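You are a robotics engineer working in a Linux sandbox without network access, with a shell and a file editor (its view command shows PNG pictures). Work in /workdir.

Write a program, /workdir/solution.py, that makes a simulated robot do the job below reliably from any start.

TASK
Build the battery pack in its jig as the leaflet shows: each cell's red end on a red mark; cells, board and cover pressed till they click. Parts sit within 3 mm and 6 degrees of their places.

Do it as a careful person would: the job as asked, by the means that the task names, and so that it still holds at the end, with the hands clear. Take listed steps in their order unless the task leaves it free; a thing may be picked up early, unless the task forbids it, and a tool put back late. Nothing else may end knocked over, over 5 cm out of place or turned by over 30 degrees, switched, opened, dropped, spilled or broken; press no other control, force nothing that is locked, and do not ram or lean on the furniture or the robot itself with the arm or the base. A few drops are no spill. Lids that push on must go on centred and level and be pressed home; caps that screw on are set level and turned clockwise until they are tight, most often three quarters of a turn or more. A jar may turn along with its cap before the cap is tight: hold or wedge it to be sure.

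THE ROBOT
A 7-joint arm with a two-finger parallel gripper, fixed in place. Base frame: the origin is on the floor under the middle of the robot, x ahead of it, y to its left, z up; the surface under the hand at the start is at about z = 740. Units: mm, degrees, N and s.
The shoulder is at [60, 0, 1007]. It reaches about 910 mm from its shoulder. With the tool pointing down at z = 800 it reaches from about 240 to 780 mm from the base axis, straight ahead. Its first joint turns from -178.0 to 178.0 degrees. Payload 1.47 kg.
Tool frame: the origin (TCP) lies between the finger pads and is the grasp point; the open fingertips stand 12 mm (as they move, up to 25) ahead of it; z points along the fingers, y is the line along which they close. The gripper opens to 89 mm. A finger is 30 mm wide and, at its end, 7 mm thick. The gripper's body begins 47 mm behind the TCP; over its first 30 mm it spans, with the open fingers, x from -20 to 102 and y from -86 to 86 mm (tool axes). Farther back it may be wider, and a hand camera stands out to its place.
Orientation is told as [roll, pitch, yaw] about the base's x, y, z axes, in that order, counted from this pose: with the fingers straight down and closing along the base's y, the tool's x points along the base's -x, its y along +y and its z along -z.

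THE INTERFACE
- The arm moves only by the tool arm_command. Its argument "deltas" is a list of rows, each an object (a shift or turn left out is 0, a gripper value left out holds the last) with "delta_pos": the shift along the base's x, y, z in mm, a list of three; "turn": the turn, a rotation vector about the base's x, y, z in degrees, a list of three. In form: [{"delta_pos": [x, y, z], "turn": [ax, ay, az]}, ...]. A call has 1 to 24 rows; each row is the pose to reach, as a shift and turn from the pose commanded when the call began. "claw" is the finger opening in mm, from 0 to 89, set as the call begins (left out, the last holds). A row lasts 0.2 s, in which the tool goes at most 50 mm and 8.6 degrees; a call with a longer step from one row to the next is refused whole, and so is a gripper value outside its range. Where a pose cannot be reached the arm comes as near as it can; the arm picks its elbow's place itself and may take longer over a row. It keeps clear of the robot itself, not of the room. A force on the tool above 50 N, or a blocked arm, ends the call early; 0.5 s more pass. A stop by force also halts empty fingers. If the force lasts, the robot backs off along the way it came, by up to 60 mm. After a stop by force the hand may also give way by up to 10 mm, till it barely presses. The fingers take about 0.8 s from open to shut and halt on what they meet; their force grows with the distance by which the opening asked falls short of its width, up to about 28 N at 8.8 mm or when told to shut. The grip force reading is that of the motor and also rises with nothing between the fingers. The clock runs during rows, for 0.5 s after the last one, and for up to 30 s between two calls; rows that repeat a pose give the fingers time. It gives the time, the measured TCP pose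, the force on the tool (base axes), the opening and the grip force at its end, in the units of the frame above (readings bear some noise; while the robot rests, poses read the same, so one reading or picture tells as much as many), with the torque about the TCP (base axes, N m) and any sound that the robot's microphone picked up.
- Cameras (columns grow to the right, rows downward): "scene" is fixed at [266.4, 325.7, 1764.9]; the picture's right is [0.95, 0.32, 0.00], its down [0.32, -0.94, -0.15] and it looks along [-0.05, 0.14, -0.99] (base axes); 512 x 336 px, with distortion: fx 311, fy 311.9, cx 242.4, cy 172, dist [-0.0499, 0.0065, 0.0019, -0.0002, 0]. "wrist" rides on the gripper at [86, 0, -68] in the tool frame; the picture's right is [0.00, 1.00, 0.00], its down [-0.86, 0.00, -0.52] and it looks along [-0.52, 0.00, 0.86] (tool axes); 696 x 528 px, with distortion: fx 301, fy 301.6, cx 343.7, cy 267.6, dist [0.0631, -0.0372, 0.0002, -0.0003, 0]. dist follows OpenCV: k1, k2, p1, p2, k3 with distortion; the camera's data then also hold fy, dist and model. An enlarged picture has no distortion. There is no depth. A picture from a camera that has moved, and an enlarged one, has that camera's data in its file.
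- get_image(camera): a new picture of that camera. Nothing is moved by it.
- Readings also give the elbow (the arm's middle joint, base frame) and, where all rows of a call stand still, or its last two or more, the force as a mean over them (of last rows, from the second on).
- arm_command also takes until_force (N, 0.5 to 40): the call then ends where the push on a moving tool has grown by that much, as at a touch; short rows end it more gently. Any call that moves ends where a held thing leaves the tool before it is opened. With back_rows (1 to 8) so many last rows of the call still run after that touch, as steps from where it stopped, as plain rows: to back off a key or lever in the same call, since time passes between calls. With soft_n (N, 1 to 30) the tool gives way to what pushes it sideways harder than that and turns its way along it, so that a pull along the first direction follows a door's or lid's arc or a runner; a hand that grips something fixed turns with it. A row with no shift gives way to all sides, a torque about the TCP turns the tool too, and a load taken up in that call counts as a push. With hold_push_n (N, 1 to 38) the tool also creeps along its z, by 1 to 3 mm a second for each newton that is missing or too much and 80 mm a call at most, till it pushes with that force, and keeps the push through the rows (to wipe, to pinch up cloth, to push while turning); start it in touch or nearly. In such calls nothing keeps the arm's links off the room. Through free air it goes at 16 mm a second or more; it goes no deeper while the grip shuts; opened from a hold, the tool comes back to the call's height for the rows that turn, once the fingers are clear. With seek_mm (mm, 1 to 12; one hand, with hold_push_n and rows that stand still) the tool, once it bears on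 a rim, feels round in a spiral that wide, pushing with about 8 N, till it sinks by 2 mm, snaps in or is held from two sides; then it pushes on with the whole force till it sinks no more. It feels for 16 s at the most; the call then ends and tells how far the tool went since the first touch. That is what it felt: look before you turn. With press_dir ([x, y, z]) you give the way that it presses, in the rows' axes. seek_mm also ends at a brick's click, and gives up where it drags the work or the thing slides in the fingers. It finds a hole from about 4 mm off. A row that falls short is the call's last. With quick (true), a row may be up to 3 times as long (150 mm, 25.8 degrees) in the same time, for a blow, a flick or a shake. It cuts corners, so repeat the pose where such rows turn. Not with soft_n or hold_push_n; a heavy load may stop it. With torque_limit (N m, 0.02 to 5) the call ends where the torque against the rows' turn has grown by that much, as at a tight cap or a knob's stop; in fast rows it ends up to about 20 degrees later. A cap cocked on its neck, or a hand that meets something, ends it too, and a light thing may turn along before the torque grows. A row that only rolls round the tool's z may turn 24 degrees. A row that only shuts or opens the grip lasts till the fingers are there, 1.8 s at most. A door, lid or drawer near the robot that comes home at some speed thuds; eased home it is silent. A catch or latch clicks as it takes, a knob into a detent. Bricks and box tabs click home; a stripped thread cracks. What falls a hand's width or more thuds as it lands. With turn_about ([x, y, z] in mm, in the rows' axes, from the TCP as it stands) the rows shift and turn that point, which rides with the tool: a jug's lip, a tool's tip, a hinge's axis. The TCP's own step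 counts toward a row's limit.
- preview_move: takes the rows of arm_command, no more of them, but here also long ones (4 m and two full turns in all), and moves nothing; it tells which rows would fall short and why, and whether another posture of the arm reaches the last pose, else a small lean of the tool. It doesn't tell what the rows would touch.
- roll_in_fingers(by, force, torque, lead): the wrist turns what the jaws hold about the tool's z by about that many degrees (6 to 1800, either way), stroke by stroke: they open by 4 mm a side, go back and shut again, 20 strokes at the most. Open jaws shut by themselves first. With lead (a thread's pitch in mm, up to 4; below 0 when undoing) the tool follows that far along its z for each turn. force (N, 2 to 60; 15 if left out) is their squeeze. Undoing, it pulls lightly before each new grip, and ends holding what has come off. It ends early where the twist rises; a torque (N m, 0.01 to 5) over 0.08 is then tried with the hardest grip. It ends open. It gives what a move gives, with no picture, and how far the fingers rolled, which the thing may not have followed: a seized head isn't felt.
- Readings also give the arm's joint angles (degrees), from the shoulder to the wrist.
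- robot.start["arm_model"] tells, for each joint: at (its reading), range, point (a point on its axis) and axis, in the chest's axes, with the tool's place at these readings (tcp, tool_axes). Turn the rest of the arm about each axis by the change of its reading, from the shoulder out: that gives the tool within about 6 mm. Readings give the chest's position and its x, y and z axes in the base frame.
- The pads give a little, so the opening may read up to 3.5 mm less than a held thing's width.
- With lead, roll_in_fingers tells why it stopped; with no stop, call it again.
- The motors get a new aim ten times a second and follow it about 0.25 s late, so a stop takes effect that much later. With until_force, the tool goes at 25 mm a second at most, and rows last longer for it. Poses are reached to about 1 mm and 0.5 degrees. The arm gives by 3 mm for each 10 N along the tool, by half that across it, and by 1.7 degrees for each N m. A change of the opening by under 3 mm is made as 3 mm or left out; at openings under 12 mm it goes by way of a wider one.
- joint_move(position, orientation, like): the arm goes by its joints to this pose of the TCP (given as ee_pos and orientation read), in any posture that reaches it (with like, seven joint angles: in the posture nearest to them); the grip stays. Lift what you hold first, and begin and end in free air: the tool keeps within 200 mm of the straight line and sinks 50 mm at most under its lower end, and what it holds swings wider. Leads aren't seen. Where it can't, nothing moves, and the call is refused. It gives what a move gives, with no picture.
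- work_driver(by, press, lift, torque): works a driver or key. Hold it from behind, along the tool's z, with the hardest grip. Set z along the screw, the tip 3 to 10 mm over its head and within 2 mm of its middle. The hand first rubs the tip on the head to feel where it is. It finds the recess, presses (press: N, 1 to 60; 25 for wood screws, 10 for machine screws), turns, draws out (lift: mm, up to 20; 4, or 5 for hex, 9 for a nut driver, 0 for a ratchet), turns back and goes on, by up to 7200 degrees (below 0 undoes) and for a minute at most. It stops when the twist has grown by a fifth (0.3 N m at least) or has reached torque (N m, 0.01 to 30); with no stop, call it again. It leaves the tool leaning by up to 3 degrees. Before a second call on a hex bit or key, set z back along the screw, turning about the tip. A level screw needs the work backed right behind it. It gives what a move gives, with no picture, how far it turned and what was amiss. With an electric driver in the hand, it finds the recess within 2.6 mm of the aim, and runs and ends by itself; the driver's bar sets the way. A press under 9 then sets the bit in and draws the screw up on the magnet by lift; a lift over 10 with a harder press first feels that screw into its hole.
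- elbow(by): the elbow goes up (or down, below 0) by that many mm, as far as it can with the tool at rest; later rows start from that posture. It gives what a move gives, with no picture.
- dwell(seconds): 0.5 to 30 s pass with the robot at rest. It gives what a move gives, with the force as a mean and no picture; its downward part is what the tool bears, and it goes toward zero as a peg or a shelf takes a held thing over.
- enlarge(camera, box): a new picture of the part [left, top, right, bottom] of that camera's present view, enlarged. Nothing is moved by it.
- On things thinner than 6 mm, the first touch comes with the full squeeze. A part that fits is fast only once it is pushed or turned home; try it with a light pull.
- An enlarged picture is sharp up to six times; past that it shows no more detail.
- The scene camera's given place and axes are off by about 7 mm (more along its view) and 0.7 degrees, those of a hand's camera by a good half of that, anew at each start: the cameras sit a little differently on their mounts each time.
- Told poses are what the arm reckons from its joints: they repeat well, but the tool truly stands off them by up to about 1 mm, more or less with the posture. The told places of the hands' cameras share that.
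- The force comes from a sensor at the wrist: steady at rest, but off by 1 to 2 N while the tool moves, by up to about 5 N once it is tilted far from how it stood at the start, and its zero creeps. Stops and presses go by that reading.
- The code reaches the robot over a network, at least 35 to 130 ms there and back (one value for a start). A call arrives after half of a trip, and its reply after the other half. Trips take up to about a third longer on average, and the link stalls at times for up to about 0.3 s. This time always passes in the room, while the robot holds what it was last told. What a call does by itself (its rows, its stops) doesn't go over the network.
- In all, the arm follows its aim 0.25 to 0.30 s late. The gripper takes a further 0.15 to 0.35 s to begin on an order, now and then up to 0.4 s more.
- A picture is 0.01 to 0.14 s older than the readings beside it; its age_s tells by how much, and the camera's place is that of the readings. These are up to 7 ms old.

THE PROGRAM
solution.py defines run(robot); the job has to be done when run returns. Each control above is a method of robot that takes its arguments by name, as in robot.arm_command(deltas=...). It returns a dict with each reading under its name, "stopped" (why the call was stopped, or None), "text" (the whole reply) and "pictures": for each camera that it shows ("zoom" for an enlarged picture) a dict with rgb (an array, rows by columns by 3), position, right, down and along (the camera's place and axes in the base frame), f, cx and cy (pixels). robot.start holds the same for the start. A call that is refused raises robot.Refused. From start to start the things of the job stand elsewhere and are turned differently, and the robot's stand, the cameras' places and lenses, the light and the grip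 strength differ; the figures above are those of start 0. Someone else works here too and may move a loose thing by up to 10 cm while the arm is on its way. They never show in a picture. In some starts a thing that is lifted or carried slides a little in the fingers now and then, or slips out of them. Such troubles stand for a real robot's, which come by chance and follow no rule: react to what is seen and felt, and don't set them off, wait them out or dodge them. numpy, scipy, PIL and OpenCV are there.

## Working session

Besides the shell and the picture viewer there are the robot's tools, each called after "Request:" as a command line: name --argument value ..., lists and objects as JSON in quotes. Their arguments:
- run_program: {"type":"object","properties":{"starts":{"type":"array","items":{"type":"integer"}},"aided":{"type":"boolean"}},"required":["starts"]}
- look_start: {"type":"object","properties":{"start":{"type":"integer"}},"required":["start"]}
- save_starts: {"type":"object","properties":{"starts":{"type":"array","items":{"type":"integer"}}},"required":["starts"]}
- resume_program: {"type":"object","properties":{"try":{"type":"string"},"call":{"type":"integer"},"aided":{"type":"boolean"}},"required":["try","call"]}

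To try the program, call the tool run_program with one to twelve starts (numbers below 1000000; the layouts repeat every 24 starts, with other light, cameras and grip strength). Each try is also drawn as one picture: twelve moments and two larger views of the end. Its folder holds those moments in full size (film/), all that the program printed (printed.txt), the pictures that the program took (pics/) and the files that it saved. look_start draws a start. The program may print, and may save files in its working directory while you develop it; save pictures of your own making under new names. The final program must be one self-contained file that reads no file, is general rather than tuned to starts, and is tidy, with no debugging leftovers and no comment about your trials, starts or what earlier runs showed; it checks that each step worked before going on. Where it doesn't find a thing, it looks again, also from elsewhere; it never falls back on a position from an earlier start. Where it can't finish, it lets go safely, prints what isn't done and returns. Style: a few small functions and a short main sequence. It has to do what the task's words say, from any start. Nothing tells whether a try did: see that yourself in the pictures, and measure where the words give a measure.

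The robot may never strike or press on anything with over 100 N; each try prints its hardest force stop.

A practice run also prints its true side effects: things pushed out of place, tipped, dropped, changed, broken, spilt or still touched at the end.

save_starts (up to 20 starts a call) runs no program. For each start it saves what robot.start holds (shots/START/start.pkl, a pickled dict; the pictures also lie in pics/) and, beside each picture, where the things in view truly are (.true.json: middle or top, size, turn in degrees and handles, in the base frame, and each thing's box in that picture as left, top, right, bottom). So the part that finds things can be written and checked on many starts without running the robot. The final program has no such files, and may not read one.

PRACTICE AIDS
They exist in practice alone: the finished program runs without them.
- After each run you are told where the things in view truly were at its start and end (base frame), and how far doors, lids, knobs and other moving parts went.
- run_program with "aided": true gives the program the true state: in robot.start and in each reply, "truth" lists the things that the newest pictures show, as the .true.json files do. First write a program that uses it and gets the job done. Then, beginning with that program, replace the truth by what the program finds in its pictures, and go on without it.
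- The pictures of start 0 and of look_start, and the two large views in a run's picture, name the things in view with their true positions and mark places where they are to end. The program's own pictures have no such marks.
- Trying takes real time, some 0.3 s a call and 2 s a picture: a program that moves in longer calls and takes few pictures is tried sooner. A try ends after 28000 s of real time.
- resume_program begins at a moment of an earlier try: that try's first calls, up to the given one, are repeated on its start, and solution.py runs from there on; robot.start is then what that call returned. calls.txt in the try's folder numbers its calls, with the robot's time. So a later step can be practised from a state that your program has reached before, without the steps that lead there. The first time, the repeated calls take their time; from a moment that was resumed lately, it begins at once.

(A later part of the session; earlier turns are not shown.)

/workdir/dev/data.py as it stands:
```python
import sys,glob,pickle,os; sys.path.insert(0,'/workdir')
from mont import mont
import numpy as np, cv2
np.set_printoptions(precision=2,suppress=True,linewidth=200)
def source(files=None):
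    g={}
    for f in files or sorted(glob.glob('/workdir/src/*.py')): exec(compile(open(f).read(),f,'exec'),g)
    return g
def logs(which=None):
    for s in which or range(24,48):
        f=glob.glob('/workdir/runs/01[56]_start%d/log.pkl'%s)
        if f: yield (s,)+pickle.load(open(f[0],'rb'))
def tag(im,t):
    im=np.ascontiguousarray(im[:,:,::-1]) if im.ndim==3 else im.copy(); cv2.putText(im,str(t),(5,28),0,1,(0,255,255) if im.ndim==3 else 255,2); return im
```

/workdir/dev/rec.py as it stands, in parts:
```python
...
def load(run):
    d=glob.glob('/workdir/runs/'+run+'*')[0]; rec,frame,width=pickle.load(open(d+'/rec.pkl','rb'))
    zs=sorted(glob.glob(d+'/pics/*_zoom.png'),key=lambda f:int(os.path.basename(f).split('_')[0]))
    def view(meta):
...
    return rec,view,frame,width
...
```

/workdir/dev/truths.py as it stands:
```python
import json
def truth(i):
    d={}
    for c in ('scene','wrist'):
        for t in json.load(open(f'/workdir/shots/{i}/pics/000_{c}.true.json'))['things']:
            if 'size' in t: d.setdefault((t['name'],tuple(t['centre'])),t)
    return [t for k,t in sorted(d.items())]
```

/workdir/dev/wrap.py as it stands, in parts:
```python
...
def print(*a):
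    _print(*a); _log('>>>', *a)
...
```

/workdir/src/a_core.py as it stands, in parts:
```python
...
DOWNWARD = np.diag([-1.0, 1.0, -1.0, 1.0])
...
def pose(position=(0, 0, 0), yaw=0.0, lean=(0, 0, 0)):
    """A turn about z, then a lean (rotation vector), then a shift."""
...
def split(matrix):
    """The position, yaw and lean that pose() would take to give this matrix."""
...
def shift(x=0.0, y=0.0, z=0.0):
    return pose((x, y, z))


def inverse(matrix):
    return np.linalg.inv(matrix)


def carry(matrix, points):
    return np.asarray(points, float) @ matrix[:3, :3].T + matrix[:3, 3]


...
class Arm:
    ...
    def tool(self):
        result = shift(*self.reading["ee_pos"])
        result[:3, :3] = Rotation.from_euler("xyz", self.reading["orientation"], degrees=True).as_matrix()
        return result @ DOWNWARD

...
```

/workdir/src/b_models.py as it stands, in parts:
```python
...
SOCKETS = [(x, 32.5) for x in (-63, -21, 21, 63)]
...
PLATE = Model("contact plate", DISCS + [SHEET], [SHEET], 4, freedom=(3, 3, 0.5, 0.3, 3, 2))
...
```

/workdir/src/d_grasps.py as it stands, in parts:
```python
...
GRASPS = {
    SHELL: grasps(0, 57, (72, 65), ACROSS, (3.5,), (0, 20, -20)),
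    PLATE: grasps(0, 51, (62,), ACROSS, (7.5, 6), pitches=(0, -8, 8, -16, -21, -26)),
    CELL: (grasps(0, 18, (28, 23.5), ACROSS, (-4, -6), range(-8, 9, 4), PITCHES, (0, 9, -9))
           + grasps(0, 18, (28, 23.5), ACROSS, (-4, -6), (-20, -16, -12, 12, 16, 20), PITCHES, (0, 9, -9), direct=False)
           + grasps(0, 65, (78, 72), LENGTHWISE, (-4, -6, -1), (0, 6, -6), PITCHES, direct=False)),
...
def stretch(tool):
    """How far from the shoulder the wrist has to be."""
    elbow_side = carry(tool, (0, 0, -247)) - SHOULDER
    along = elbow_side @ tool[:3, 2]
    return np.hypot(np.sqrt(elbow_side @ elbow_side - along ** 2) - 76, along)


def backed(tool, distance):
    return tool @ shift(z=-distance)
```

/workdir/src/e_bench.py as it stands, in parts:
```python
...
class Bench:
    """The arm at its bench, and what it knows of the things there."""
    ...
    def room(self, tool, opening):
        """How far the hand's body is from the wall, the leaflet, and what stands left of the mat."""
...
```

```bash
cd /workdir && cat src/f_job.py
```

```text
# ---------------------------------------------------------------- the job

STEPS = ([(SHELL, shift())] + [(PLATE, shift(x, 0, 2.5)) for x in SLOTS] + [(CELL, shift(x, y, 11.3)) for x, y in BAYS]
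         + [(BOARD, shift(z=20.5)), (COVER, shift(z=11))])
PRESS_SPOTS = {CELL: (0, 0, 9.1), BOARD: (14, 0, 13), COVER: (-20, 0, 15)}
ASIDE = ((0, 0), (0, 0), (0.6, 0.4), (-0.6, -0.4), (0.6, -0.4), (-0.6, 0.4), (1.3, 0), (-1.3, 0), (0, 1), (0, -1))
PERCHES = ([(1, side, side * yaw, 11) for side in SIDES for yaw in (45, 30, 60)]
           + [(1, 0, 0, 3)] + [(along, 1, 90, 3) for along in (0, 0.6, -0.6)])
LIFTS = {SHELL: (0, 10), PLATE: (), FALLEN: (0, 7, 14, 20, 26), CELL: (0, 8, 18), BOARD: (0, 4, 8, 13, 30),
         COVER: (0, 22)}


@dataclass
class Load:
    """A thing in the hand: where it came from, how it was gripped, and its pose in the tool's frame."""
    model: Model
    origin: np.ndarray
    grasp: Grasp
    hold: np.ndarray


def places(bench, model, seat):
    """The poses in which a part is rightly seated."""
    return [bench.pack @ seat @ pose(yaw=yaw) for yaw in (ACROSS if model is PLATE else (0,))]


def plan(bench, model, where, seat, failed, limit=BARRED, near=None):
    """The cost of the best grasp for a thing, and that grasp; None if none costs less than the limit."""
    points, best = bench.obstacles(where), (limit, None)
    if model is FALLEN:
        points = points[carry(inverse(where), points)[:, 2] > 2.5]
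    for grasp in sorted(GRASPS[model], key=lambda grasp: grasp.cost):
        if grasp.cost >= best[0]:
            break
        tool = where @ grasp.tool
        cost = grasp.cost + 40 * bench.doubts(model, where)
        cost += 0 if near is None else min(apart(tool, near)[1] / 15, 1.5)
        cost += sum(5 * np.exp(-sum(apart(tool, other)) / 8) for other in failed)
        cost += 1.5 * max(3 - grasp.clearance(carry(inverse(tool), points)), 0) ** 2
        if cost < best[0]:
            cost += max(bench.strain(backed(tool, back), grasp.opening) for back in (0, 100))
        if cost < best[0] and grasp.direct:
            cost += min(6, *(bench.strain(place @ inverse(grasp.hold), grasp.width + 9)
                             for place in places(bench, model, seat)))
        if cost < best[0]:
            best = cost, grasp
    return best


def choose(bench, model, candidates, seat, failed):
    """The pose of the thing that is easiest to take, and the grasp for it."""
    limit, choice = BARRED, None
    for where in candidates:
        cost, grasp = plan(bench, model, where, seat, failed, limit)
        if grasp:
            limit, choice = cost, (where, grasp)
    if choice is None:
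        raise Trouble(f"no {model.name} is in sight and in reach")
    return choice


def examine(bench, model, where, grasp):
    """Measures a thing from two places over its grasp; the hand ends at the lower one."""
    tool, views = where @ grasp.tool, []
    aside = min((backed(tool, 100) @ shift(y=55 * side) for side in SIDES),
                key=lambda look: bench.strain(look, grasp.opening) - bench.room(look, grasp.opening) / 1000)
    bench.travel(aside, claw=grasp.opening)
    views.append(bench.view_of(model, where, 22))
    bench.arm.move(backed(tool, 45), settle=2)
    views.append(bench.view_of(model, where, 22))
    found, share = bench.locate(views, model, where, LIFTS[model])
    if share < (0.38 if model is FALLEN else 0.45) or bench.is_built(model, found):
        bench.mistaken.append((model, where))
        raise Trouble(f"the {model.name} is not where it was seen")
    return bench.update(model, where, found)


def shut(bench, model, where, grasp):
    """Shuts the fingers on a thing, which becomes the hand's load."""
    arm = bench.arm
    arm.grip(grasp.width - 11)
    if not -2.5 < arm.opening - grasp.width < 1.5:
        arm.grip(grasp.opening)
        raise Trouble(f"the fingers did not shut on the {model.name}")
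    bench.forget(model, where)
    x, _, z = carry(inverse(arm.tool), (where @ grasp.tool)[:3, 3])
    bench.load = Load(model, where, grasp, shift(x, 0, z) @ grasp.hold)


def take(bench, model, candidates, seat, failed):
    """Chooses one of the things at these poses, measures it and grips it."""
    arm = bench.arm
    where, grasp = choose(bench, model, candidates, seat, failed)
    looked = where @ grasp.tool
    try:
        where = examine(bench, model, where, grasp)
        grasp = plan(bench, model, where, seat, failed, near=looked)[1] or grasp
    finally:
        failed.append(where @ grasp.tool)
    tool = where @ grasp.tool
    if max(apart(tool, looked)) > 15:
        bench.travel(backed(tool, 100), claw=grasp.opening)
    arm.move(backed(tool, 24), 15, settle=1, claw=grasp.opening)
    if arm.touch(tool, 5) and apart(arm.tool, tool)[0] > 2:
        raise Trouble(f"the fingers met something at the {model.name}")
    shut(bench, model, where, grasp)


def check_hold(bench):
    """Corrects the load's pose in the hand where a picture shows that it has slid."""
    load, tool = bench.load, bench.arm.tool
    expected = tool @ load.hold
    view = bench.view_of(load.model, expected, 10)
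    seen, share = fit([view], load.model, expected, (4, 1, 2, 0.5, 6, 0.5), (6, 4, 2, 1, 0.7))
    distance, angle = apart(seen, expected)
    if share > 0.4 and (distance > {CELL: 0, BOARD: 2.5}.get(load.model, 1.6) or angle > 3):
        load.hold = inverse(tool) @ seen


def lower(bench, goal, depth):
    """Lowers the hand from over the goal till it touches something or is so far below the goal."""
    bench.arm.move(shift(z=22) @ goal, 15)
    bench.arm.touch(shift(z=-depth) @ goal, 3, 1.5)


def let_go(bench):
    bench.arm.grip(bench.load.grasp.width + 9)
    bench.load = None
    bench.arm.move(shift(z=28) @ bench.arm.aim, 14)


def put_down(bench, where):
    model, goal = bench.load.model, where @ inverse(bench.load.hold)
    bench.travel(raised(goal, CARRY_Z))
    lower(bench, goal, 2)
    let_go(bench)
    bench.things.append((model, where))
    return where


def free_spot(bench):
    """The pose on the shell's tray that leaves the load farthest from all else and is easy to reach."""
    model = bench.load.model

    def crowding(where):
        points = carry(inverse(where), bench.obstacles(where))
        gaps = np.abs(points[points[:, 2] > 5, :2]) - model.size[:2]
        return bench.strain(where @ inverse(bench.load.hold), 72) - gaps.max(axis=1).min(initial=25)

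    spots = [level(at, BENCH_Z + 4) @ pose((x, y, 0), yaw) for at in bench.poses(SHELL_TRAY)
             for x in ((0,) if model in (SHELL, COVER) else (0, 45, -45)) for y in (44, -44) for yaw in ACROSS]
    if not spots:
        raise Trouble(f"there is no place to lay the {model.name} down")
    return min(spots, key=crowding) @ shift(z=-model.corners[:, 2].min())


def empty_hand(bench):
    """Lays down what is still in the hand."""
    load = bench.load
    if load and abs(bench.arm.opening - load.grasp.width) < 3:
        put_down(bench, load.origin if load.model is PLATE else free_spot(bench))
    elif load:
        bench.load, bench.lost_at = None, bench.arm.tool


def perch(bench):
    """The pose over a corner or an edge of the cover in which a plate is best reached by the hand laid low."""
    if not bench.poses(COVER):
        raise Trouble("the cover is not in sight")
    cover = examine(bench, COVER, bench.poses(COVER)[0], GRASPS[COVER][0])
    points, options = bench.obstacles(cover, 400), []
    for end, (along, across, yaw, inward) in product(ACROSS, PERCHES):
        where = cover @ pose(yaw=end) @ pose(COVER.size * (along, across, 1), yaw) @ shift(-inward)
        tool = where @ LAID_LOW.tool
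        x, y, z = carry(inverse(tool), points).T
        if not np.any((z < 28) & (x > z / 5 - 22) & (np.abs(y) < 55 - z / 2)) and stretch(tool) > 270:
            options.append((bench.strain(tool, LAID_LOW.opening) - inward / 3, where))
    cost, where = min(options, key=lambda option: option[0], default=(BARRED, None))
    if cost > BARRED / 2:
        raise Trouble("there is no place to stand a plate up")
    return where


def stand_up(bench, fallen, failed):
    """Lays a fallen plate on the edge of the cover, takes it with the hand laid low, and stands it on its edge."""
    flat = perch(bench)
    take(bench, FALLEN, [fallen], None, failed)
    goal = bench.easiest([flat @ pose(yaw=yaw) @ inverse(bench.load.hold) for yaw in ACROSS], 60)[0]
    bench.forget(FALLEN, put_down(bench, goal @ bench.load.hold))
    bench.travel(raised(flat @ LAID_LOW.tool, CARRY_Z), claw=LAID_LOW.opening)
    lower(bench, flat @ LAID_LOW.tool, 0)
    shut(bench, FALLEN, flat, LAID_LOW)
    bench.load = Load(PLATE, None, LAID_LOW, bench.load.hold @ TOPPLED)
    bench.load.origin = free_spot(bench)
    return put_down(bench, bench.load.origin)


def next_plate(bench, failed):
    """Where the next plate stands: in its socket or, if it has left that, where it was found or stood up."""
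    bench.expect_plates()
    in_socket = bench.poses(PLATE)[:1]
    found = bench.find_plate() if any(bench.doubts(PLATE, where) for where in in_socket) else None
    if found is None:
        return in_socket
    if abs(found[2, 0]) < 0.9:
        return [stand_up(bench, found, failed)]
    return [found @ pose(yaw=180 * (found[2, 0] < 0)) @ TOPPLED]


def insert(bench, seat):
    """Lowers the load into its seat and lets go; tries a little aside where it bears on a rim."""
    load = bench.load
    goals = [place @ inverse(load.hold) for place in places(bench, load.model, seat)]
    place = bench.easiest(goals, load.grasp.width + 9)[0] @ load.hold
    rest = max(11 - seat[2, 3] - load.grasp.low, 0) if bench.built else 0
    for x, y in ASIDE:
        bench.travel(raised(place @ inverse(load.hold), CARRY_Z))
        check_hold(bench)
        lower(bench, place @ shift(x, y) @ inverse(load.hold), -rest - 0.5 if rest > 0.5 else 1.5)
        if (bench.arm.tool @ load.hold - place)[2, 3] < rest + (2.6 if load.model is BOARD else 3):
            return let_go(bench)
    raise Trouble(f"the {load.model.name} does not go into its seat")


def press(bench, model, place, snaps):
    """Presses a seated part with the shut fingers, harder and harder, till it clicks."""
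    arm = bench.arm
    goal = min((place @ pose(PRESS_SPOTS[model], yaw) @ shift(z=fingertip(0)) @ DOWNWARD for yaw in ACROSS),
               key=lambda tool: apart(tool, arm.aim)[1])
    arm.move(shift(z=12) @ goal, 15, settle=3, claw=0)
    arm.touch(shift(z=-6) @ goal, 3, 1.5)
    if abs((arm.tool - goal)[2, 3]) > 4:
        raise Trouble(f"the {model.name} does not lie in its seat")
    for force in (8, 12, 16, 20, 26, 32, 38):
        if arm.snaps == snaps:
            arm.command([{"delta_pos": [0, 0, 0]}] * 6, hold_push_n=force)
    arm.aim = arm.tool
    arm.follow([shift(z=height) @ arm.aim for height in (8, 20, 32)])
    arm.aim = arm.tool
    if arm.snaps == snaps:
        raise Trouble(f"the {model.name} did not click")


def sits(bench, model, seat):
    """Looks closely, from either end if need be, whether the part lies in its seat."""
    place = bench.pack @ seat
    shown = (RIDGE if model is PLATE else model).among([(kind, inverse(seat) @ at) for kind, at in bench.built[1:]])
    looks = [level(place, place[2, 3] + 85) @ pose(yaw=yaw) @ DOWNWARD for yaw in ACROSS]
    for look in bench.easiest(looks, 89):
        bench.travel(look, claw=89)
        seen, share = fit([bench.view_of(model, place, 12)], shown, place, (2, 2, 0.5, 0.5, 2, 2), (3, 2, 1, 0.7))
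        distance, angle = apart(seen, place)
        if share > 0.37 and distance < (2 if model is PLATE else 2.8) and angle < 5:
            return True
    return False


def bring(bench, model, seat, failed):
    """Fetches a part and lays it into its seat; one that can only be had awkwardly is laid down and taken anew."""
    take(bench, model, next_plate(bench, failed) if model is PLATE else bench.poses(model), seat, failed)
    if not bench.load.grasp.direct:
        take(bench, model, [put_down(bench, free_spot(bench))], seat, [])
    insert(bench, seat)


def build(bench, model, seat, tries=9):
    """Does one step of the leaflet; after any trouble it looks at the whole bench anew and goes on from there."""
    failed, snaps = [], bench.arm.snaps
    for attempt in range(tries):
        try:
            if attempt:
                empty_hand(bench)
                bench.straighten()
                bench.survey()
            bench.inspect()
            if not (failed and sits(bench, model, seat)):
                bring(bench, model, seat, failed)
            if model in PRESS_SPOTS and bench.arm.snaps == snaps:
                press(bench, model, bench.pack @ seat, snaps)
            if not sits(bench, model, seat):
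                raise Trouble(f"the {model.name} is not seen in its seat")
            bench.built.append((model, seat))
            return
        except (Trouble, bench.arm.robot.Refused) as trouble:
            print("Trouble:", trouble)
    raise Trouble(f"the {model.name} could not be put in")


def prepare(bench, tries=4):
    """Finds the mat and the things on it, and calibrates the hand's camera."""
    for _ in range(tries):
        try:
            bench.take_bearings()
            bench.survey()
            bench.calibrate()
            bench.survey()
            return
        except (Trouble, bench.arm.robot.Refused) as trouble:
            print("Trouble:", trouble)
    raise Trouble("the work place could not be made out")


def withdraw(bench):
    """Lays down what is still held and lifts the hand clear."""
    try:
        empty_hand(bench)
        bench.rise()
    except (Trouble, bench.arm.robot.Refused) as trouble:
        print("Trouble:", trouble)


def run(robot):
    bench = Bench(Arm(robot))
    try:
        prepare(bench)
        for model, seat in STEPS:
            build(bench, model, seat)
        print("The battery pack is built.")
    except Trouble:
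        withdraw(bench)
        print("Not done:", ", ".join(model.name for model, _ in STEPS[len(bench.built):]))
```

```bash
cd /workdir && cat dev/rec.py dev/wrap.py mk.sh; ls runs/029_start18 | head; ls runs/029_start18/pics | tail -30; ls runs/029_start28/pics | head -40
```

```text
import sys,json; sys.path.insert(0,'/workdir/dev')
from t_cal import *
MODELS={m.name:m for m in list(globals().values()) if isinstance(m,Model)}
def load(run):
    d=glob.glob('/workdir/runs/'+run+'*')[0]; rec,frame,width=pickle.load(open(d+'/rec.pkl','rb'))
    zs=sorted(glob.glob(d+'/pics/*_zoom.png'),key=lambda f:int(os.path.basename(f).split('_')[0]))
    def view(meta):
        k,mount,mat,tool,opening=meta[:5]; p=json.load(open(zs[k][:-3]+'json')); p['position']=np.array(p['position'])-(meta[5] if len(meta)>5 else 0); p['rgb']=cv2.imread(zs[k])[:,:,::-1]
        return View(p,mount,mat,[carry(tool,c) for _,c in fingers(opening)])
    return rec,view,frame,width
def model_of(r):
    m=MODELS[r['name']]; b=[(MODELS[n],s) for n,s in r['built']]
    if r['by'] in('inspect',): return m.among(b[1:])
    if r['name']=='jig' and r['by']!='pick_out': return m.among(b)
    return m
def overlay(r,view,where=None):
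    return [tag(draw(view(v),[(model_of(r),r['result'][0] if where is None else where)]),'#%d %s %.2f'%(r['n'],r['by'][:8],r['result'][1])) for v in r['views']]
if __name__=='__main__':
    rec,view,frame,width=load(sys.argv[1]); ims=[]
    for a in sys.argv[2:]:
        n,_,name=a.partition(':'); rs=[r for r in rec if r['n']==int(n) and r['name'].startswith(name) and r['by']!='pick_out']
        ims+=overlay(max(rs,key=lambda r:r['result'][1]),view)
    mont(ims,'/workdir/pics/a.png',3 if len(ims)>4 else 2,.95)


# ================= DEV WRAPPER
import time as _time, pickle as _pickle
np.set_printoptions(precision=1, suppress=True, linewidth=200)
_B = {}
def _e(a, b):
    d = inverse(b) @ a; p, y, l = split(d); return np.r_[p, l[:2], y]
def _bp(w):
    p, y, l = split(inverse(_B['b'].frame) @ w); return np.r_[p, l[:2], y]
def _j(b):
    e = np.array(b.arm.reading['elbow']); w = carry(b.arm.tool, (0, 0, -247)); n = np.cross(UP, w - SHOULDER); n /= np.linalg.norm(n)
    return 'J%s el %.0f' % (np.round(b.arm.reading['joint angles']).astype(int).tolist(), (e - SHOULDER) @ n)
def _log(*a):
    _print('%5.0f #%d' % (_B['b'].arm.reading['t'], _B['n']), *a, file=_F, flush=True)
_print = print
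_F = None
def print(*a):
    _print(*a); _log('>>>', *a)
_init = Bench.__init__
def _i(self, arm):
    _init(self, arm); _B['b'] = self; _B['n'] = 0; _B['rec'] = []
    class R:
        Refused = arm.robot.Refused
        def __init__(s, r): s.r = r
        def __getattr__(s, k):
            f = getattr(s.r, k)
            def g(**kw):
                _B['n'] += 1
                out = f(**kw)
                if out.get('heard') or (out.get('stopped') and 'until_force' not in kw): _log('   HEARD/STOP', out.get('heard'), out.get('stopped'), np.array(out.get('force')), out.get('joint angles'))
                _B.setdefault('J', []).append((_B['n'], k, out.get('joint angles'), out.get('elbow'), out.get('ee_pos')))
                return out
            return g
    arm.robot = R(arm.robot)
Bench.__init__ = _i
_fit = fit
def fit(views, model, guess, freedom, reaches=(4, 2, 1, 0.7)):
    r = _fit(views, model, guess, freedom, reaches); _B['fit'] = (r[1], _e(r[0], guess)); return r
def _wrap(name, after, owner=None):
    f = getattr(owner, name) if owner else globals()[name]
    def g(*a, **k):
        r = f(*a, **k); after(r, *a, **k); return r
    setattr(owner, name, g) if owner else globals().__setitem__(name, g)
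_wrap('survey', lambda r, b: _log('survey', ' | '.join('%s %s' % (m.name, np.round(_bp(w)[[0, 1, 2, 5]]).astype(int)) for m, w in b.things if m is not PLATE)), Bench)
_wrap('calibrate', lambda r, b: _log('mount', _e(b.mount, np.eye(4)), 'bias', np.mean(b.offsets, axis=0)), Bench)
_wrap('locate', lambda r, b, v, m, g, *a: _log('  locate', m.name, 'share %.2f' % r[1], _bp(r[0]), 'moved', _e(r[0], g)) if m.name != 'jig' or r[1] < .7 or apart(r[0], g)[0] > .6 else 0, Bench)
_wrap('inspect', lambda r, b: _log('  inspect play', np.round(_e(b.play, np.eye(4))[[0, 1, 5]], 2).tolist(), 'share %.2f' % _B['fit'][0], _j(b)), Bench)
_wrap('shut', lambda r, b, m, w, g: _log('  took', m.name, 'w %.1f' % b.arm.opening, 'cost %.1f' % g.cost, 'direct' if g.direct else 'STAGE', _e(g.tool @ DOWNWARD, np.eye(4)), 'dev', (b.load.hold - g.hold)[:3, 3], 'room %.0f stretch %.0f' % (b.room(b.arm.tool, g.opening), stretch(b.arm.tool)), 'F', np.array(b.arm.reading['force']), _j(b)))
_wrap('check_hold', lambda r, b: _log('  hold', b.load.model.name, 'share %.2f' % _B['fit'][0], _B['fit'][1], 'w %.1f' % b.arm.opening, 'SLID' if max(abs(_B['fit'][1][[0, 2, 4]]) - [2, 2, 3]) > 0 else ''))
_wrap('find_plate', lambda r, b: _log('  find_plate', None if r is None else _bp(r)), Bench)
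_wrap('straighten', lambda r, b: _log('  straighten', _j(b)), Bench)
_wrap('reaches', lambda r, a, g: r or _log('  NOREACH', _bp(g @ DOWNWARD), _j(_B['b'])), Arm)
_wrap('perch', lambda r, b: _log('  perch', _bp(r)))
_wrap('touch', lambda r, a, g, *k: _log('  touch', r, 'tool-goal', a.tool[:3, 3] - g[:3, 3], 'z %.1f' % a.tool[2, 3], 'F', np.array(a.reading['force'])) if r or len(k) > 1 else 0, Arm)
_wrap('sits', lambda r, b, m, s: _log('sits', r, m.name, 'share %.2f' % _B['fit'][0], _B['fit'][1]))

_view = Bench.view
def _v(self, points):
    v = _view(self, points); v.k = _B['k'] = _B.get('k', -1) + 1
    v.meta = (v.k, self.mount, self.mat, self.arm.tool, self.arm.opening, np.mean(self.offsets, axis=0)); return v
Bench.view = _v
_fit2 = fit
def fit(views, model, guess, freedom, reaches=(4, 2, 1, 0.7)):
    r = _fit2(views, model, guess, freedom, reaches)
    import sys
    _B['rec'].append(dict(by=sys._getframe(1).f_code.co_name, n=_B['n'], views=[v.meta for v in views], name=model.name, guess=guess, freedom=freedom, reaches=reaches, result=r, built=[(m.name, s) for m, s in _B['b'].built])); return r
_run = run
def run(robot):
    global _F
    _F = open('log.txt', 'w')
    try: _run(robot)
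    finally: _pickle.dump((_B['rec'], _B['b'].frame, _B['b'].width), open('rec.pkl', 'wb')); _pickle.dump(_B['J'], open('joints.pkl', 'wb'))
#!/bin/sh
cd /workdir && cat src/*.py dev/wrap.py > solution.py && python -c "import solution"
calls.txt
film
film.png
joints.pkl
log.txt
pics
printed.txt
rec.pkl
solution.py
599_zoom.json
599_zoom.png
603_zoom.json
603_zoom.png
607_zoom.json
607_zoom.png
611_zoom.json
611_zoom.png
618_zoom.json
618_zoom.png
624_zoom.json
624_zoom.png
628_zoom.json
628_zoom.png
632_zoom.json
632_zoom.png
636_zoom.json
636_zoom.png
641_zoom.json
641_zoom.png
647_zoom.json
647_zoom.png
651_zoom.json
651_zoom.png
656_zoom.json
656_zoom.png
660_zoom.json
660_zoom.png
665_zoom.json
665_zoom.png
000_scene.json
000_scene.png
000_wrist.json
000_wrist.png
001_scene.json
001_scene.png
006_wrist.json
006_wrist.png
010_zoom.json
010_zoom.png
014_zoom.json
014_zoom.png
019_zoom.json
019_zoom.png
024_zoom.json
024_zoom.png
028_zoom.json
028_zoom.png
033_zoom.json
033_zoom.png
037_zoom.json
037_zoom.png
042_zoom.json
042_zoom.png
047_zoom.json
047_zoom.png
051_zoom.json
051_zoom.png
054_zoom.json
054_zoom.png
062_zoom.json
062_zoom.png
072_zoom.json
072_zoom.png
077_zoom.json
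077_zoom.png
084_zoom.json
084_zoom.png
088_zoom.json
088_zoom.png
```

```bash
cd /workdir && cat runs/029_start28/log.txt | cut -c1-200 | sed -n 1,140p
```

```text
    5 #3   straighten J[65, -13, 2, 112, 1, 81, -23] el 2
    9 #13 survey jig [-497  337   12  -14] | shell tray [-510  129    0    0] | cell tray [-238  128    0    0] | plate tray [-131  341    0  -22] | shell [-508  175    5    0] | cell [-288  182   13 
   27 #29 mount [-4.2 -1.8  0.4  0.4  0.   0.1] bias [0.3 1.  0.4]
   33 #37 survey jig [-500  342   12  -14] | shell tray [-512  134    0    0] | cell tray [-242  133    0    0] | plate tray [-134  345    0  -22] | shell [-512  179    3    0] | cell [-292  186   13 
   40 #41   locate jig share 0.93 [-499.8  340.    11.6    0.    -0.   -13.8] moved [ 0.8 -1.3 -0.3  0.   0.   0. ]
   40 #41   inspect play [0.0, 0.0, 0.0] share 0.93 J[67, 32, 30, 96, -18, 58, 26] el -56
   45 #47   locate shell share 0.90 [-510.7  178.1    4.     0.     0.    -0.4] moved [ 1.4 -1.2  0.7  0.   0.1 -0.2]
   51 #50   took shell w 57.2 cost 1.5 direct [ 0.   0.  25.5  0.   0.   0. ] dev [-0.4  0.   0.5] room 62 stretch 349 F [ 0.2 -0.5  0.6] J[45, 20, 46, 137, -27, 32, -66] el -73
   54 #54   hold shell share 0.80 [-0.1 -0.   0.4  0.   0.3 -0.2] w 57.2 
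   60 #56   touch True tool-goal [-0.2 -0.1  1.9] z 777.9 F [0.3 0.  0.2]
   64 #63 sits True shell share 0.85 [ 0.   0.   0.7  0.   0.2 -0.2]
   68 #67   inspect play [-0.08, 0.16, -0.13] share 0.92 J[70, 30, 26, 96, -15, 57, 25] el -48
   68 #67 >>> Trouble: no contact plate is in sight and in reach
   71 #69   straighten J[67, -7, 2, 106, 0, 81, -20] el 2
   75 #77 survey jig [-500  342   12  -14] | shell tray [-514  135    0    0] | cell tray [-242  134    0    0] | plate tray [-136  346    0  -22] | cell [-292  187   13    0] | cell [-73 143  10 176]
   81 #81   locate jig share 0.86 [-499.8  339.9   11.9    0.     0.   -13.8] moved [ 0.8 -2.2 -0.2  0.  -0.  -0.1]
   81 #81   inspect play [-0.11, 0.13, -0.17] share 0.92 J[86, 28, 6, 96, -4, 56, 17] el -11
   81 #81 >>> Trouble: no contact plate is in sight and in reach
   84 #83   straighten J[71, -7, -1, 106, 0, 81, -20] el -0
   87 #91 survey jig [-500  342   12  -14] | shell tray [-513  135    0    0] | cell tray [-242  133    0    0] | plate tray [-135  346    0  -22] | cell [-292  186   12   -1] | cell [-229  121   11  
   94 #95   locate jig share 0.85 [-499.5  340.1   11.9    0.     0.   -13.8] moved [ 1.  -1.5 -0.1  0.  -0.  -0. ]
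   94 #95   inspect play [-0.07, 0.12, -0.19] share 0.92 J[87, 28, 5, 96, -3, 56, 17] el -8
   94 #95 >>> Trouble: no contact plate is in sight and in reach
   97 #97   straighten J[72, -7, -2, 106, 0, 81, -20] el -1
  101 #105 survey jig [-500  341   12  -14] | shell tray [-513  134    0    0] | cell tray [-242  133    0    0] | plate tray [-135  345    0  -22] | cell [-292  186   12    0] | cell [-264   60   10 
  107 #109   locate jig share 0.86 [-499.9  339.9   11.7    0.    -0.   -13.8] moved [ 0.7 -1.3 -0.3  0.  -0.  -0. ]
  107 #109   inspect play [-0.06, 0.14, -0.18] share 0.92 J[83, 29, 10, 96, -6, 56, 19] el -19
  107 #109 >>> Trouble: no contact plate is in sight and in reach
  110 #111   straighten J[66, -7, 3, 106, 0, 81, -21] el 2
  114 #119 survey jig [-500  342   12  -14] | shell tray [-514  135    0    0] | cell tray [-242  134    0    0] | plate tray [-136  346    0  -22] | cell [-73 143  10 175] | cell [-292  187   12    0
  120 #123   locate jig share 0.86 [-499.8  340.1   11.8    0.     0.1  -13.8] moved [ 0.7 -2.3 -0.3  0.  -0.  -0. ]
  120 #123   inspect play [-0.11, 0.16, -0.2] share 0.92 J[86, 28, 7, 96, -4, 56, 18] el -12
  120 #123 >>> Trouble: no contact plate is in sight and in reach
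  124 #125   straighten J[70, -7, 0, 106, 0, 81, -20] el -0
  127 #133 survey jig [-500  342   12  -14] | shell tray [-513  134    0    0] | cell tray [-242  133    0    0] | plate tray [-135  345    0  -22] | cell [-292  186   13   -1] | cell [-229  121   12 
  133 #137   locate jig share 0.87 [-499.9  339.9   11.8    0.     0.   -13.8] moved [ 0.7 -1.6 -0.2  0.   0.   0. ]
  133 #137   inspect play [-0.09, 0.15, -0.19] share 0.92 J[87, 28, 5, 96, -3, 55, 17] el -10
  133 #137 >>> Trouble: no contact plate is in sight and in reach
  136 #139   straighten J[72, -7, -2, 106, 0, 81, -20] el -0
  140 #147 survey jig [-500  342   12  -14] | shell tray [-513  134    0    0] | cell tray [-242  133    0    0] | plate tray [-134  345    0  -22] | cell [-264   60    9 -175] | cell [-292  186   12 
  146 #151   locate jig share 0.86 [-499.8  340.1   11.8    0.    -0.   -13.8] moved [ 0.6 -1.4 -0.2  0.  -0.  -0. ]
  146 #151   inspect play [-0.06, 0.16, -0.18] share 0.91 J[83, 29, 10, 96, -6, 56, 19] el -19
  146 #151 >>> Trouble: no contact plate is in sight and in reach
  149 #153   straighten J[66, -7, 4, 106, 0, 81, -20] el 2
  153 #161 survey jig [-500  342   12  -14] | shell tray [-514  135    0    0] | cell tray [-242  134    0    0] | plate tray [-136  346    0  -22] | cell [-73 142  10 175] | cell [-292  187   13    0
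  158 #165   locate jig share 0.87 [-499.8  340.1   11.8    0.     0.   -13.8] moved [ 0.7 -2.1 -0.3  0.  -0.1 -0. ]
  158 #165   inspect play [-0.06, 0.18, -0.19] share 0.92 J[86, 28, 6, 96, -3, 56, 17] el -10
  158 #165 >>> Trouble: no contact plate is in sight and in reach
  162 #167   straighten J[71, -7, -1, 106, 0, 81, -20] el -1
  165 #175 survey jig [-500  342   12  -14] | shell tray [-513  135    0    0] | cell tray [-242  133    0    0] | plate tray [-135  346    0  -22] | cell [-292  187   13   -1] | cell [-73 143  10 176
  170 #179   locate jig share 0.86 [-499.7  340.    11.7    0.     0.   -13.8] moved [ 0.9 -1.7 -0.3  0.  -0.   0. ]
  170 #179   inspect play [-0.09, 0.16, -0.19] share 0.92 J[87, 28, 5, 96, -3, 56, 17] el -8
  170 #179 >>> Trouble: no contact plate is in sight and in reach
  170 #179 >>> Not done: contact plate, contact plate, contact plate, contact plate, cell, cell, cell, cell, cell, cell, board, cover
```

View /workdir/runs/029_start28/pics/037_zoom.png

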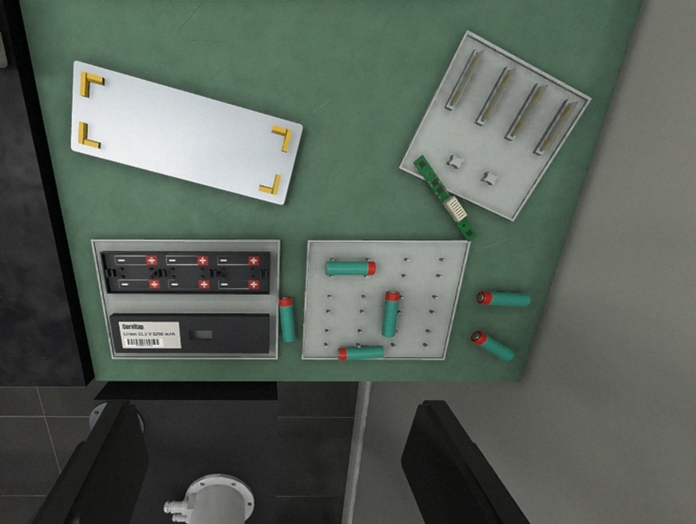

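```bash
cd /workdir && cat dev/t_feas.py; ls shots | head -30; cat dev/t_cal.py | head -40
```

```text
from rec import *
from truths import truth
from multiprocessing import Pool
class FA:
    def twist_to(s,t): return 0,0
def job(k):
    d=glob.glob('/workdir/runs/02[23]_start%d'%k)[0]; rec,frame,width=pickle.load(open(d+'/rec.pkl','rb'))
    b=Bench(FA()); b.frame,b.width=frame,width; b.page=[r for r in rec if r['name']=='page'][-1]['result'][0]
    b.things=[(JIG,frame@shift(-450,300,12))]; rng=np.random.default_rng(k); out=[]
    for i in range(14):
        m=(CELL,BOARD)[i%2]; h=m.size[0]; yaw=rng.uniform(-180,180); c,s=abs(np.cos(np.radians(yaw)))*h+9,abs(np.sin(np.radians(yaw)))*h+9
        x,y=-c-rng.uniform(5,90),rng.uniform(20,450); w=frame@pose((x,y,9.1 if m is CELL else 0),yaw)
        r=np.linalg.norm(w[:2,3]); pg=-carry(inverse(b.page),w[:3,3])[1]
        if r>830 or pg<s+10: continue
        cost,g=plan(b,m,w,shift(z=11),[]); out.append((cost,m.name,round(x),round(y),round(yaw),round(r),round(pg),k))
    return out
with Pool(8) as p: R=sum(p.map(job,range(18)),[])
print(len(R),np.percentile([r[0] for r in R],[50,75,90]))
for r in sorted(R)[::-1][:16]: print('%.0f'%r[0],*r[1:])
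0
1
10
11
12
13
14
15
16
17
18
19
2
20
21
22
23
24
25
26
27
3
4
5
6
7
8
9
import sys,time; sys.path.insert(0,'/workdir/dev')
from data import *
globals().update(source())
def toolof(r):
    T=shift(*r['ee_pos']); T[:3,:3]=Rotation.from_euler('xyz',r['orientation'],degrees=True).as_matrix(); return T@DOWNWARD
def mk(e,mount=np.eye(4),mat=MAT):
    T=toolof(e[1]); return View(e[0],mount,mat,[carry(T,c) for _,c in fingers(e[1]["gripper_width"])])
def matof(L):
    v=View(L['over'][0]); return np.median(np.log(v.rgb+4)[v.mat_pixels()],axis=0)
def draw(v,items,reach=1):
    im=np.clip(v.rgb*1.3,0,255).astype(np.uint8); im[v.hidden>0]//=2; im[v.hidden>0,2]+=50
    for model,where in items:
        P,n,f,sc=edges(v,model,where,reach); px=v.project(carry(where,P))
        for p,q in zip(px,f):
            ok=np.isfinite(q).all() and np.linalg.norm(p-q)<2
            cv2.circle(im,tuple(np.int32(p*16)),14,(255,255,0) if ok else (255,0,255),-1,16,4)
    return im
def tr(T,name,dz=0): return [pose(np.array(t['centre'])+[0,0,dz],t['yaw']) for t in T if t['name']==name]
def err(a,b): d=inverse(b)@a; p,y,l=split(d); return np.r_[p,l[:2],y]
if __name__=='__main__':
    out={};ims=[]
    for s,L,T,b,w in logs():
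        t0=time.time(); mat=matof(L); ov=[mk(L[k],mat=mat) for k in('over','back')]
        bench,width=find_mat(View(L['wide'][0]))
        f=search(ov,SHELL,bench@shift(-width/2,240,4),(width/2,260)); t1=time.time()
        S=f[0][1]; sights=[];q=[]
        for k in range(4):
            v=mk(L['cal%d'%k],mat=mat); g=search([v],PRINT,S,(16,16),(-3,3),1.0)[0][1]
            wh,sh=fit([v],PRINT,g,(5,5,5,1,1,2)); sights.append((v,wh)); q.append(sh)
        mount,S2,rms=calibrate(sights,S); out[s]=(mat,mount,S2,bench,width)
        print(s,'%.2f %.2f'%(f[0][0],f[1][0]),np.array(q),'rms %.2f'%rms,np.r_[mount[:3,3],rotation_between(np.eye(4),mount)],'err',err(S2,tr(T,'battery shell',-12)[0])[[0,1,2,5]],'w %.0f yaw %.1f t %.1f %.1f'%(width,split(bench)[1],t1-t0,time.time()-t1))
        if s in(24,35): ims+=[tag(draw(v,[(PRINT,wh)]),s) for v,wh in sights[1:]]
    pickle.dump(out,open('/workdir/dev/cal.pkl','wb')); mont(ims,'/workdir/pics/a.png',3,0.95)
```

```bash
cd /workdir/dev && cat > t_bar.py <<'E'
from rec import *
class FA:
    def twist_to(s,t): return 0,0
def bench_of(run,n=None):
    rec,view,frame,width=load(run)
    b=Bench(FA()); b.frame,b.width=frame,width; b.page=[r for r in rec if r['name']=='page' and (n is None or r['n']<=n)][-1]['result'][0]
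    return b,rec,view
def bp(b,w):
    p, y, l = split(inverse(b.frame) @ w); return np.r_[p, l[:2], y]
if __name__=='__main__':
    np.set_printoptions(precision=1,suppress=True,linewidth=200)
    b,rec,view=bench_of('029_start28')
    print('page',bp(b,b.page),'base',carry(inverse(b.frame),(0,0,740)), b.width)
    tray=b.frame@pose((-134,345,0),-22)
    for x,y in SOCKETS:
        w=tray@shift(x,y,4); print(bp(b,w), w[:3,3], np.linalg.norm(w[:2,3]))
        for g in GRASPS[PLATE]:
            if g.low==7.5:
                t=w@g.tool; print('   ',split(g.tool@DOWNWARD)[1:], [(round(b.room(backed(t,k),62)),round(stretch(backed(t,k)))) for k in (0,45,100)])
E
python t_bar.py
```

```text
page [-393.2  487.9    0.    -0.5    0.    -0.3] base [-546. -246.    0.] 669.0
[-180.2  398.7    4.     0.     0.   -22. ] [365.8 644.7 744. ] 741.2580311011138
    (np.float64(0.0), array([0., 0., 0.])) [(42, 638), (62, 640), (87, 648)]
    (np.float64(0.0), array([ 0., -8.,  0.])) [(34, 637), (52, 639), (74, 646)]
    (np.float64(0.0), array([0., 8., 0.])) [(52, 641), (74, 644), (82, 652)]
    (np.float64(0.0), array([  0., -16.,   0.])) [(26, 637), (42, 640), (61, 647)]
    (np.float64(0.0), array([  0., -21.,   0.])) [(21, 638), (35, 641), (52, 649)]
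    (np.float64(0.0), array([  0., -26.,   0.])) [(17, 640), (29, 643), (43, 651)]
    (np.float64(180.0), array([0., 0., 0.])) [(48, 638), (68, 640), (68, 648)]
    (np.float64(180.0), array([ 0.,  8., -0.])) [(53, 641), (49, 644), (42, 652)]
    (np.float64(180.0), array([-0., -8.,  0.])) [(45, 637), (63, 639), (85, 646)]
    (np.float64(180.0), array([ 0., 16., -0.])) [(40, 645), (32, 650), (18, 659)]
    (np.float64(180.0), array([ 0., 21., -0.])) [(31, 649), (21, 654), (3, 664)]
    (np.float64(180.0), array([ 0., 26., -0.])) [(15, 653), (-3, 659), (-25, 670)]
[-141.3  383.     4.     0.     0.   -22. ] [404.7 629.  744. ] 747.9481785439466
    (np.float64(0.0), array([0., 0., 0.])) [(56, 641), (76, 644), (85, 651)]
    (np.float64(0.0), array([ 0., -8.,  0.])) [(48, 638), (66, 640), (88, 647)]
    (np.float64(0.0), array([0., 8., 0.])) [(56, 646), (50, 650), (43, 659)]
    (np.float64(0.0), array([  0., -16.,   0.])) [(40, 637), (55, 638), (74, 645)]
    (np.float64(0.0), array([  0., -21.,   0.])) [(31, 636), (49, 638), (66, 645)]
    (np.float64(0.0), array([  0., -26.,   0.])) [(21, 637), (43, 639), (57, 646)]
    (np.float64(180.0), array([0., 0., 0.])) [(29, 641), (29, 644), (29, 651)]
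    (np.float64(180.0), array([ 0.,  8., -0.])) [(16, 646), (10, 650), (3, 659)]
    (np.float64(180.0), array([-0., -8.,  0.])) [(37, 638), (43, 640), (50, 647)]
    (np.float64(180.0), array([ 0., 16., -0.])) [(5, 653), (-7, 658), (-21, 668)]
    (np.float64(180.0), array([ 0., 21., -0.])) [(-3, 658), (-18, 664), (-36, 675)]
    (np.float64(180.0), array([ 0., 26., -0.])) [(-23, 663), (-42, 670), (-64, 683)]
[-102.4  367.3    4.     0.     0.   -22. ] [443.6 613.3 744. ] 756.9131303541479
    (np.float64(0.0), array([0., 0., 0.])) [(47, 648), (47, 650), (47, 657)]
    (np.float64(0.0), array([ 0., -8.,  0.])) [(54, 642), (65, 644), (72, 650)]
    (np.float64(0.0), array([0., 8., 0.])) [(17, 655), (11, 659), (4, 668)]
    (np.float64(0.0), array([  0., -16.,   0.])) [(40, 639), (69, 640), (88, 645)]
    (np.float64(0.0), array([  0., -21.,   0.])) [(31, 637), (63, 638), (80, 643)]
    (np.float64(0.0), array([  0., -26.,   0.])) [(21, 637), (56, 637), (71, 642)]
    (np.float64(180.0), array([0., 0., 0.])) [(-10, 648), (-10, 650), (-10, 657)]
    (np.float64(180.0), array([ 0.,  8., -0.])) [(-23, 655), (-29, 659), (-36, 668)]
    (np.float64(180.0), array([-0., -8.,  0.])) [(-2, 642), (4, 644), (11, 650)]
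    (np.float64(180.0), array([ 0., 16., -0.])) [(-34, 663), (-46, 669), (-60, 680)]
    (np.float64(180.0), array([ 0., 21., -0.])) [(-42, 669), (-57, 676), (-75, 688)]
    (np.float64(180.0), array([ 0., 26., -0.])) [(-62, 676), (-81, 684), (-103, 697)]
[-63.4 351.5   4.    0.    0.  -22. ] [482.6 597.5 744. ] 768.0732361030575
    (np.float64(0.0), array([0., 0., 0.])) [(8, 656), (8, 659), (8, 666)]
    (np.float64(0.0), array([ 0., -8.,  0.])) [(20, 649), (26, 650), (33, 656)]
    (np.float64(0.0), array([0., 8., 0.])) [(-22, 665), (-28, 669), (-35, 679)]
    (np.float64(0.0), array([  0., -16.,   0.])) [(32, 643), (44, 643), (58, 648)]
    (np.float64(0.0), array([  0., -21.,   0.])) [(31, 640), (52, 640), (70, 644)]
    (np.float64(0.0), array([  0., -26.,   0.])) [(21, 639), (60, 638), (82, 642)]
    (np.float64(180.0), array([0., 0., 0.])) [(-49, 656), (-49, 659), (-49, 666)]
    (np.float64(180.0), array([ 0.,  8., -0.])) [(-62, 665), (-68, 669), (-75, 679)]
    (np.float64(180.0), array([-0., -8.,  0.])) [(-41, 649), (-35, 650), (-28, 656)]
    (np.float64(180.0), array([ 0., 16., -0.])) [(-73, 676), (-85, 682), (-99, 694)]
    (np.float64(180.0), array([ 0., 21., -0.])) [(-81, 683), (-96, 690), (-114, 704)]
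    (np.float64(180.0), array([ 0., 26., -0.])) [(-101, 690), (-120, 699), (-142, 714)]
```

```bash
cd /workdir && grep -n "board" runs/029_start18/log.txt | cut -c1-330 | head -30; sed -n '/#420/,/#480/p' runs/029_start18/log.txt | cut -c1-250 | head -40
```

```text
2:   11 #13 survey jig [-434  296   12    0] | shell tray [-513  130    0    1] | cell tray [-247  145    0    0] | plate tray [-178  332    0   -4] | shell [-514  175    3    1] | cell [-199  136   14   73] | cell [-197   21   11    8] | cell [-85 174  11 163] | cell [-297  198   13    0] | cell [ -66   80   11 -111] | cell [-3
4:   35 #37 survey jig [-436  300   12    0] | shell tray [-515  134    0    1] | cell tray [-248  150    0    0] | plate tray [-179  337    0   -4] | shell [-515  179    3    1] | cell [-202  140   12   72] | cell [-299  202   11    1] | cell [-86 178   9 163] | cell [-200   28   11    7] | cell [-41 454  13  72] | cell [ -69  
63:  304 #279 survey jig [-436  299   12    0] | shell tray [-516  133    0    1] | cell tray [-249  149    0    0] | plate tray [-181  335    0   -4] | cell [-202  139   13   73] | cell [-38 453  11  72] | cell [ -42  152   11 -110] | board [-50 300   2  89] | cover [-514   90    4    1]
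96:  487 #425   locate board share 0.85 [-49.2 298.    0.   -0.    0.   89.7] moved [-2.3 -1.  -2.2  3.9  0.2  0.4]
97:  493 #428   took board w 30.0 cost 7.2 STAGE [ 14.    1.5  31.   -8.   -0.  -90. ] dev [ 0.4  0.  -0.3] room 24 stretch 468 F [0.2 0.3 0.2] J[-12, 34, -25, 111, 13, 34, -133] el 58
103:  519 #452 sits False board share 0.05 [ 0.3 -2.2 -0.   0.  -0.1  1.2]
104:  519 #452 >>> Trouble: no board is in sight and in reach
111:  544 #476 sits False board share 0.05 [ 0.4 -2.2 -0.   0.  -0.2  1.4]
112:  544 #476 >>> Trouble: no board is in sight and in reach
116:  568 #499 sits False board share 0.06 [ 0.1  2.3  0.  -0.   0.  -1.3]
117:  568 #499 >>> Trouble: no board is in sight and in reach
121:  592 #522 sits False board share 0.05 [-0.1  2.3  0.  -0.   0.1 -1.9]
122:  592 #522 >>> Trouble: no board is in sight and in reach
129:  617 #546 sits False board share 0.05 [ 0.5 -2.  -0.   0.  -0.1  1.3]
130:  617 #546 >>> Trouble: no board is in sight and in reach
136:  643 #570 sits False board share 0.05 [ 0.4 -2.3 -0.   0.  -0.1  1.3]
137:  643 #570 >>> Trouble: no board is in sight and in reach
141:  666 #593 sits False board share 0.05 [ 0.4 -2.2  0.   0.  -0.  -0.5]
142:  666 #593 >>> Trouble: no board is in sight and in reach
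147:  689 #616 sits False board share 0.06 [ 0.4  2.5 -0.  -0.  -0.1  0. ]
148:  689 #616 >>> Trouble: no board is in sight and in reach
149:  689 #616 >>> Not done: board, cover
```

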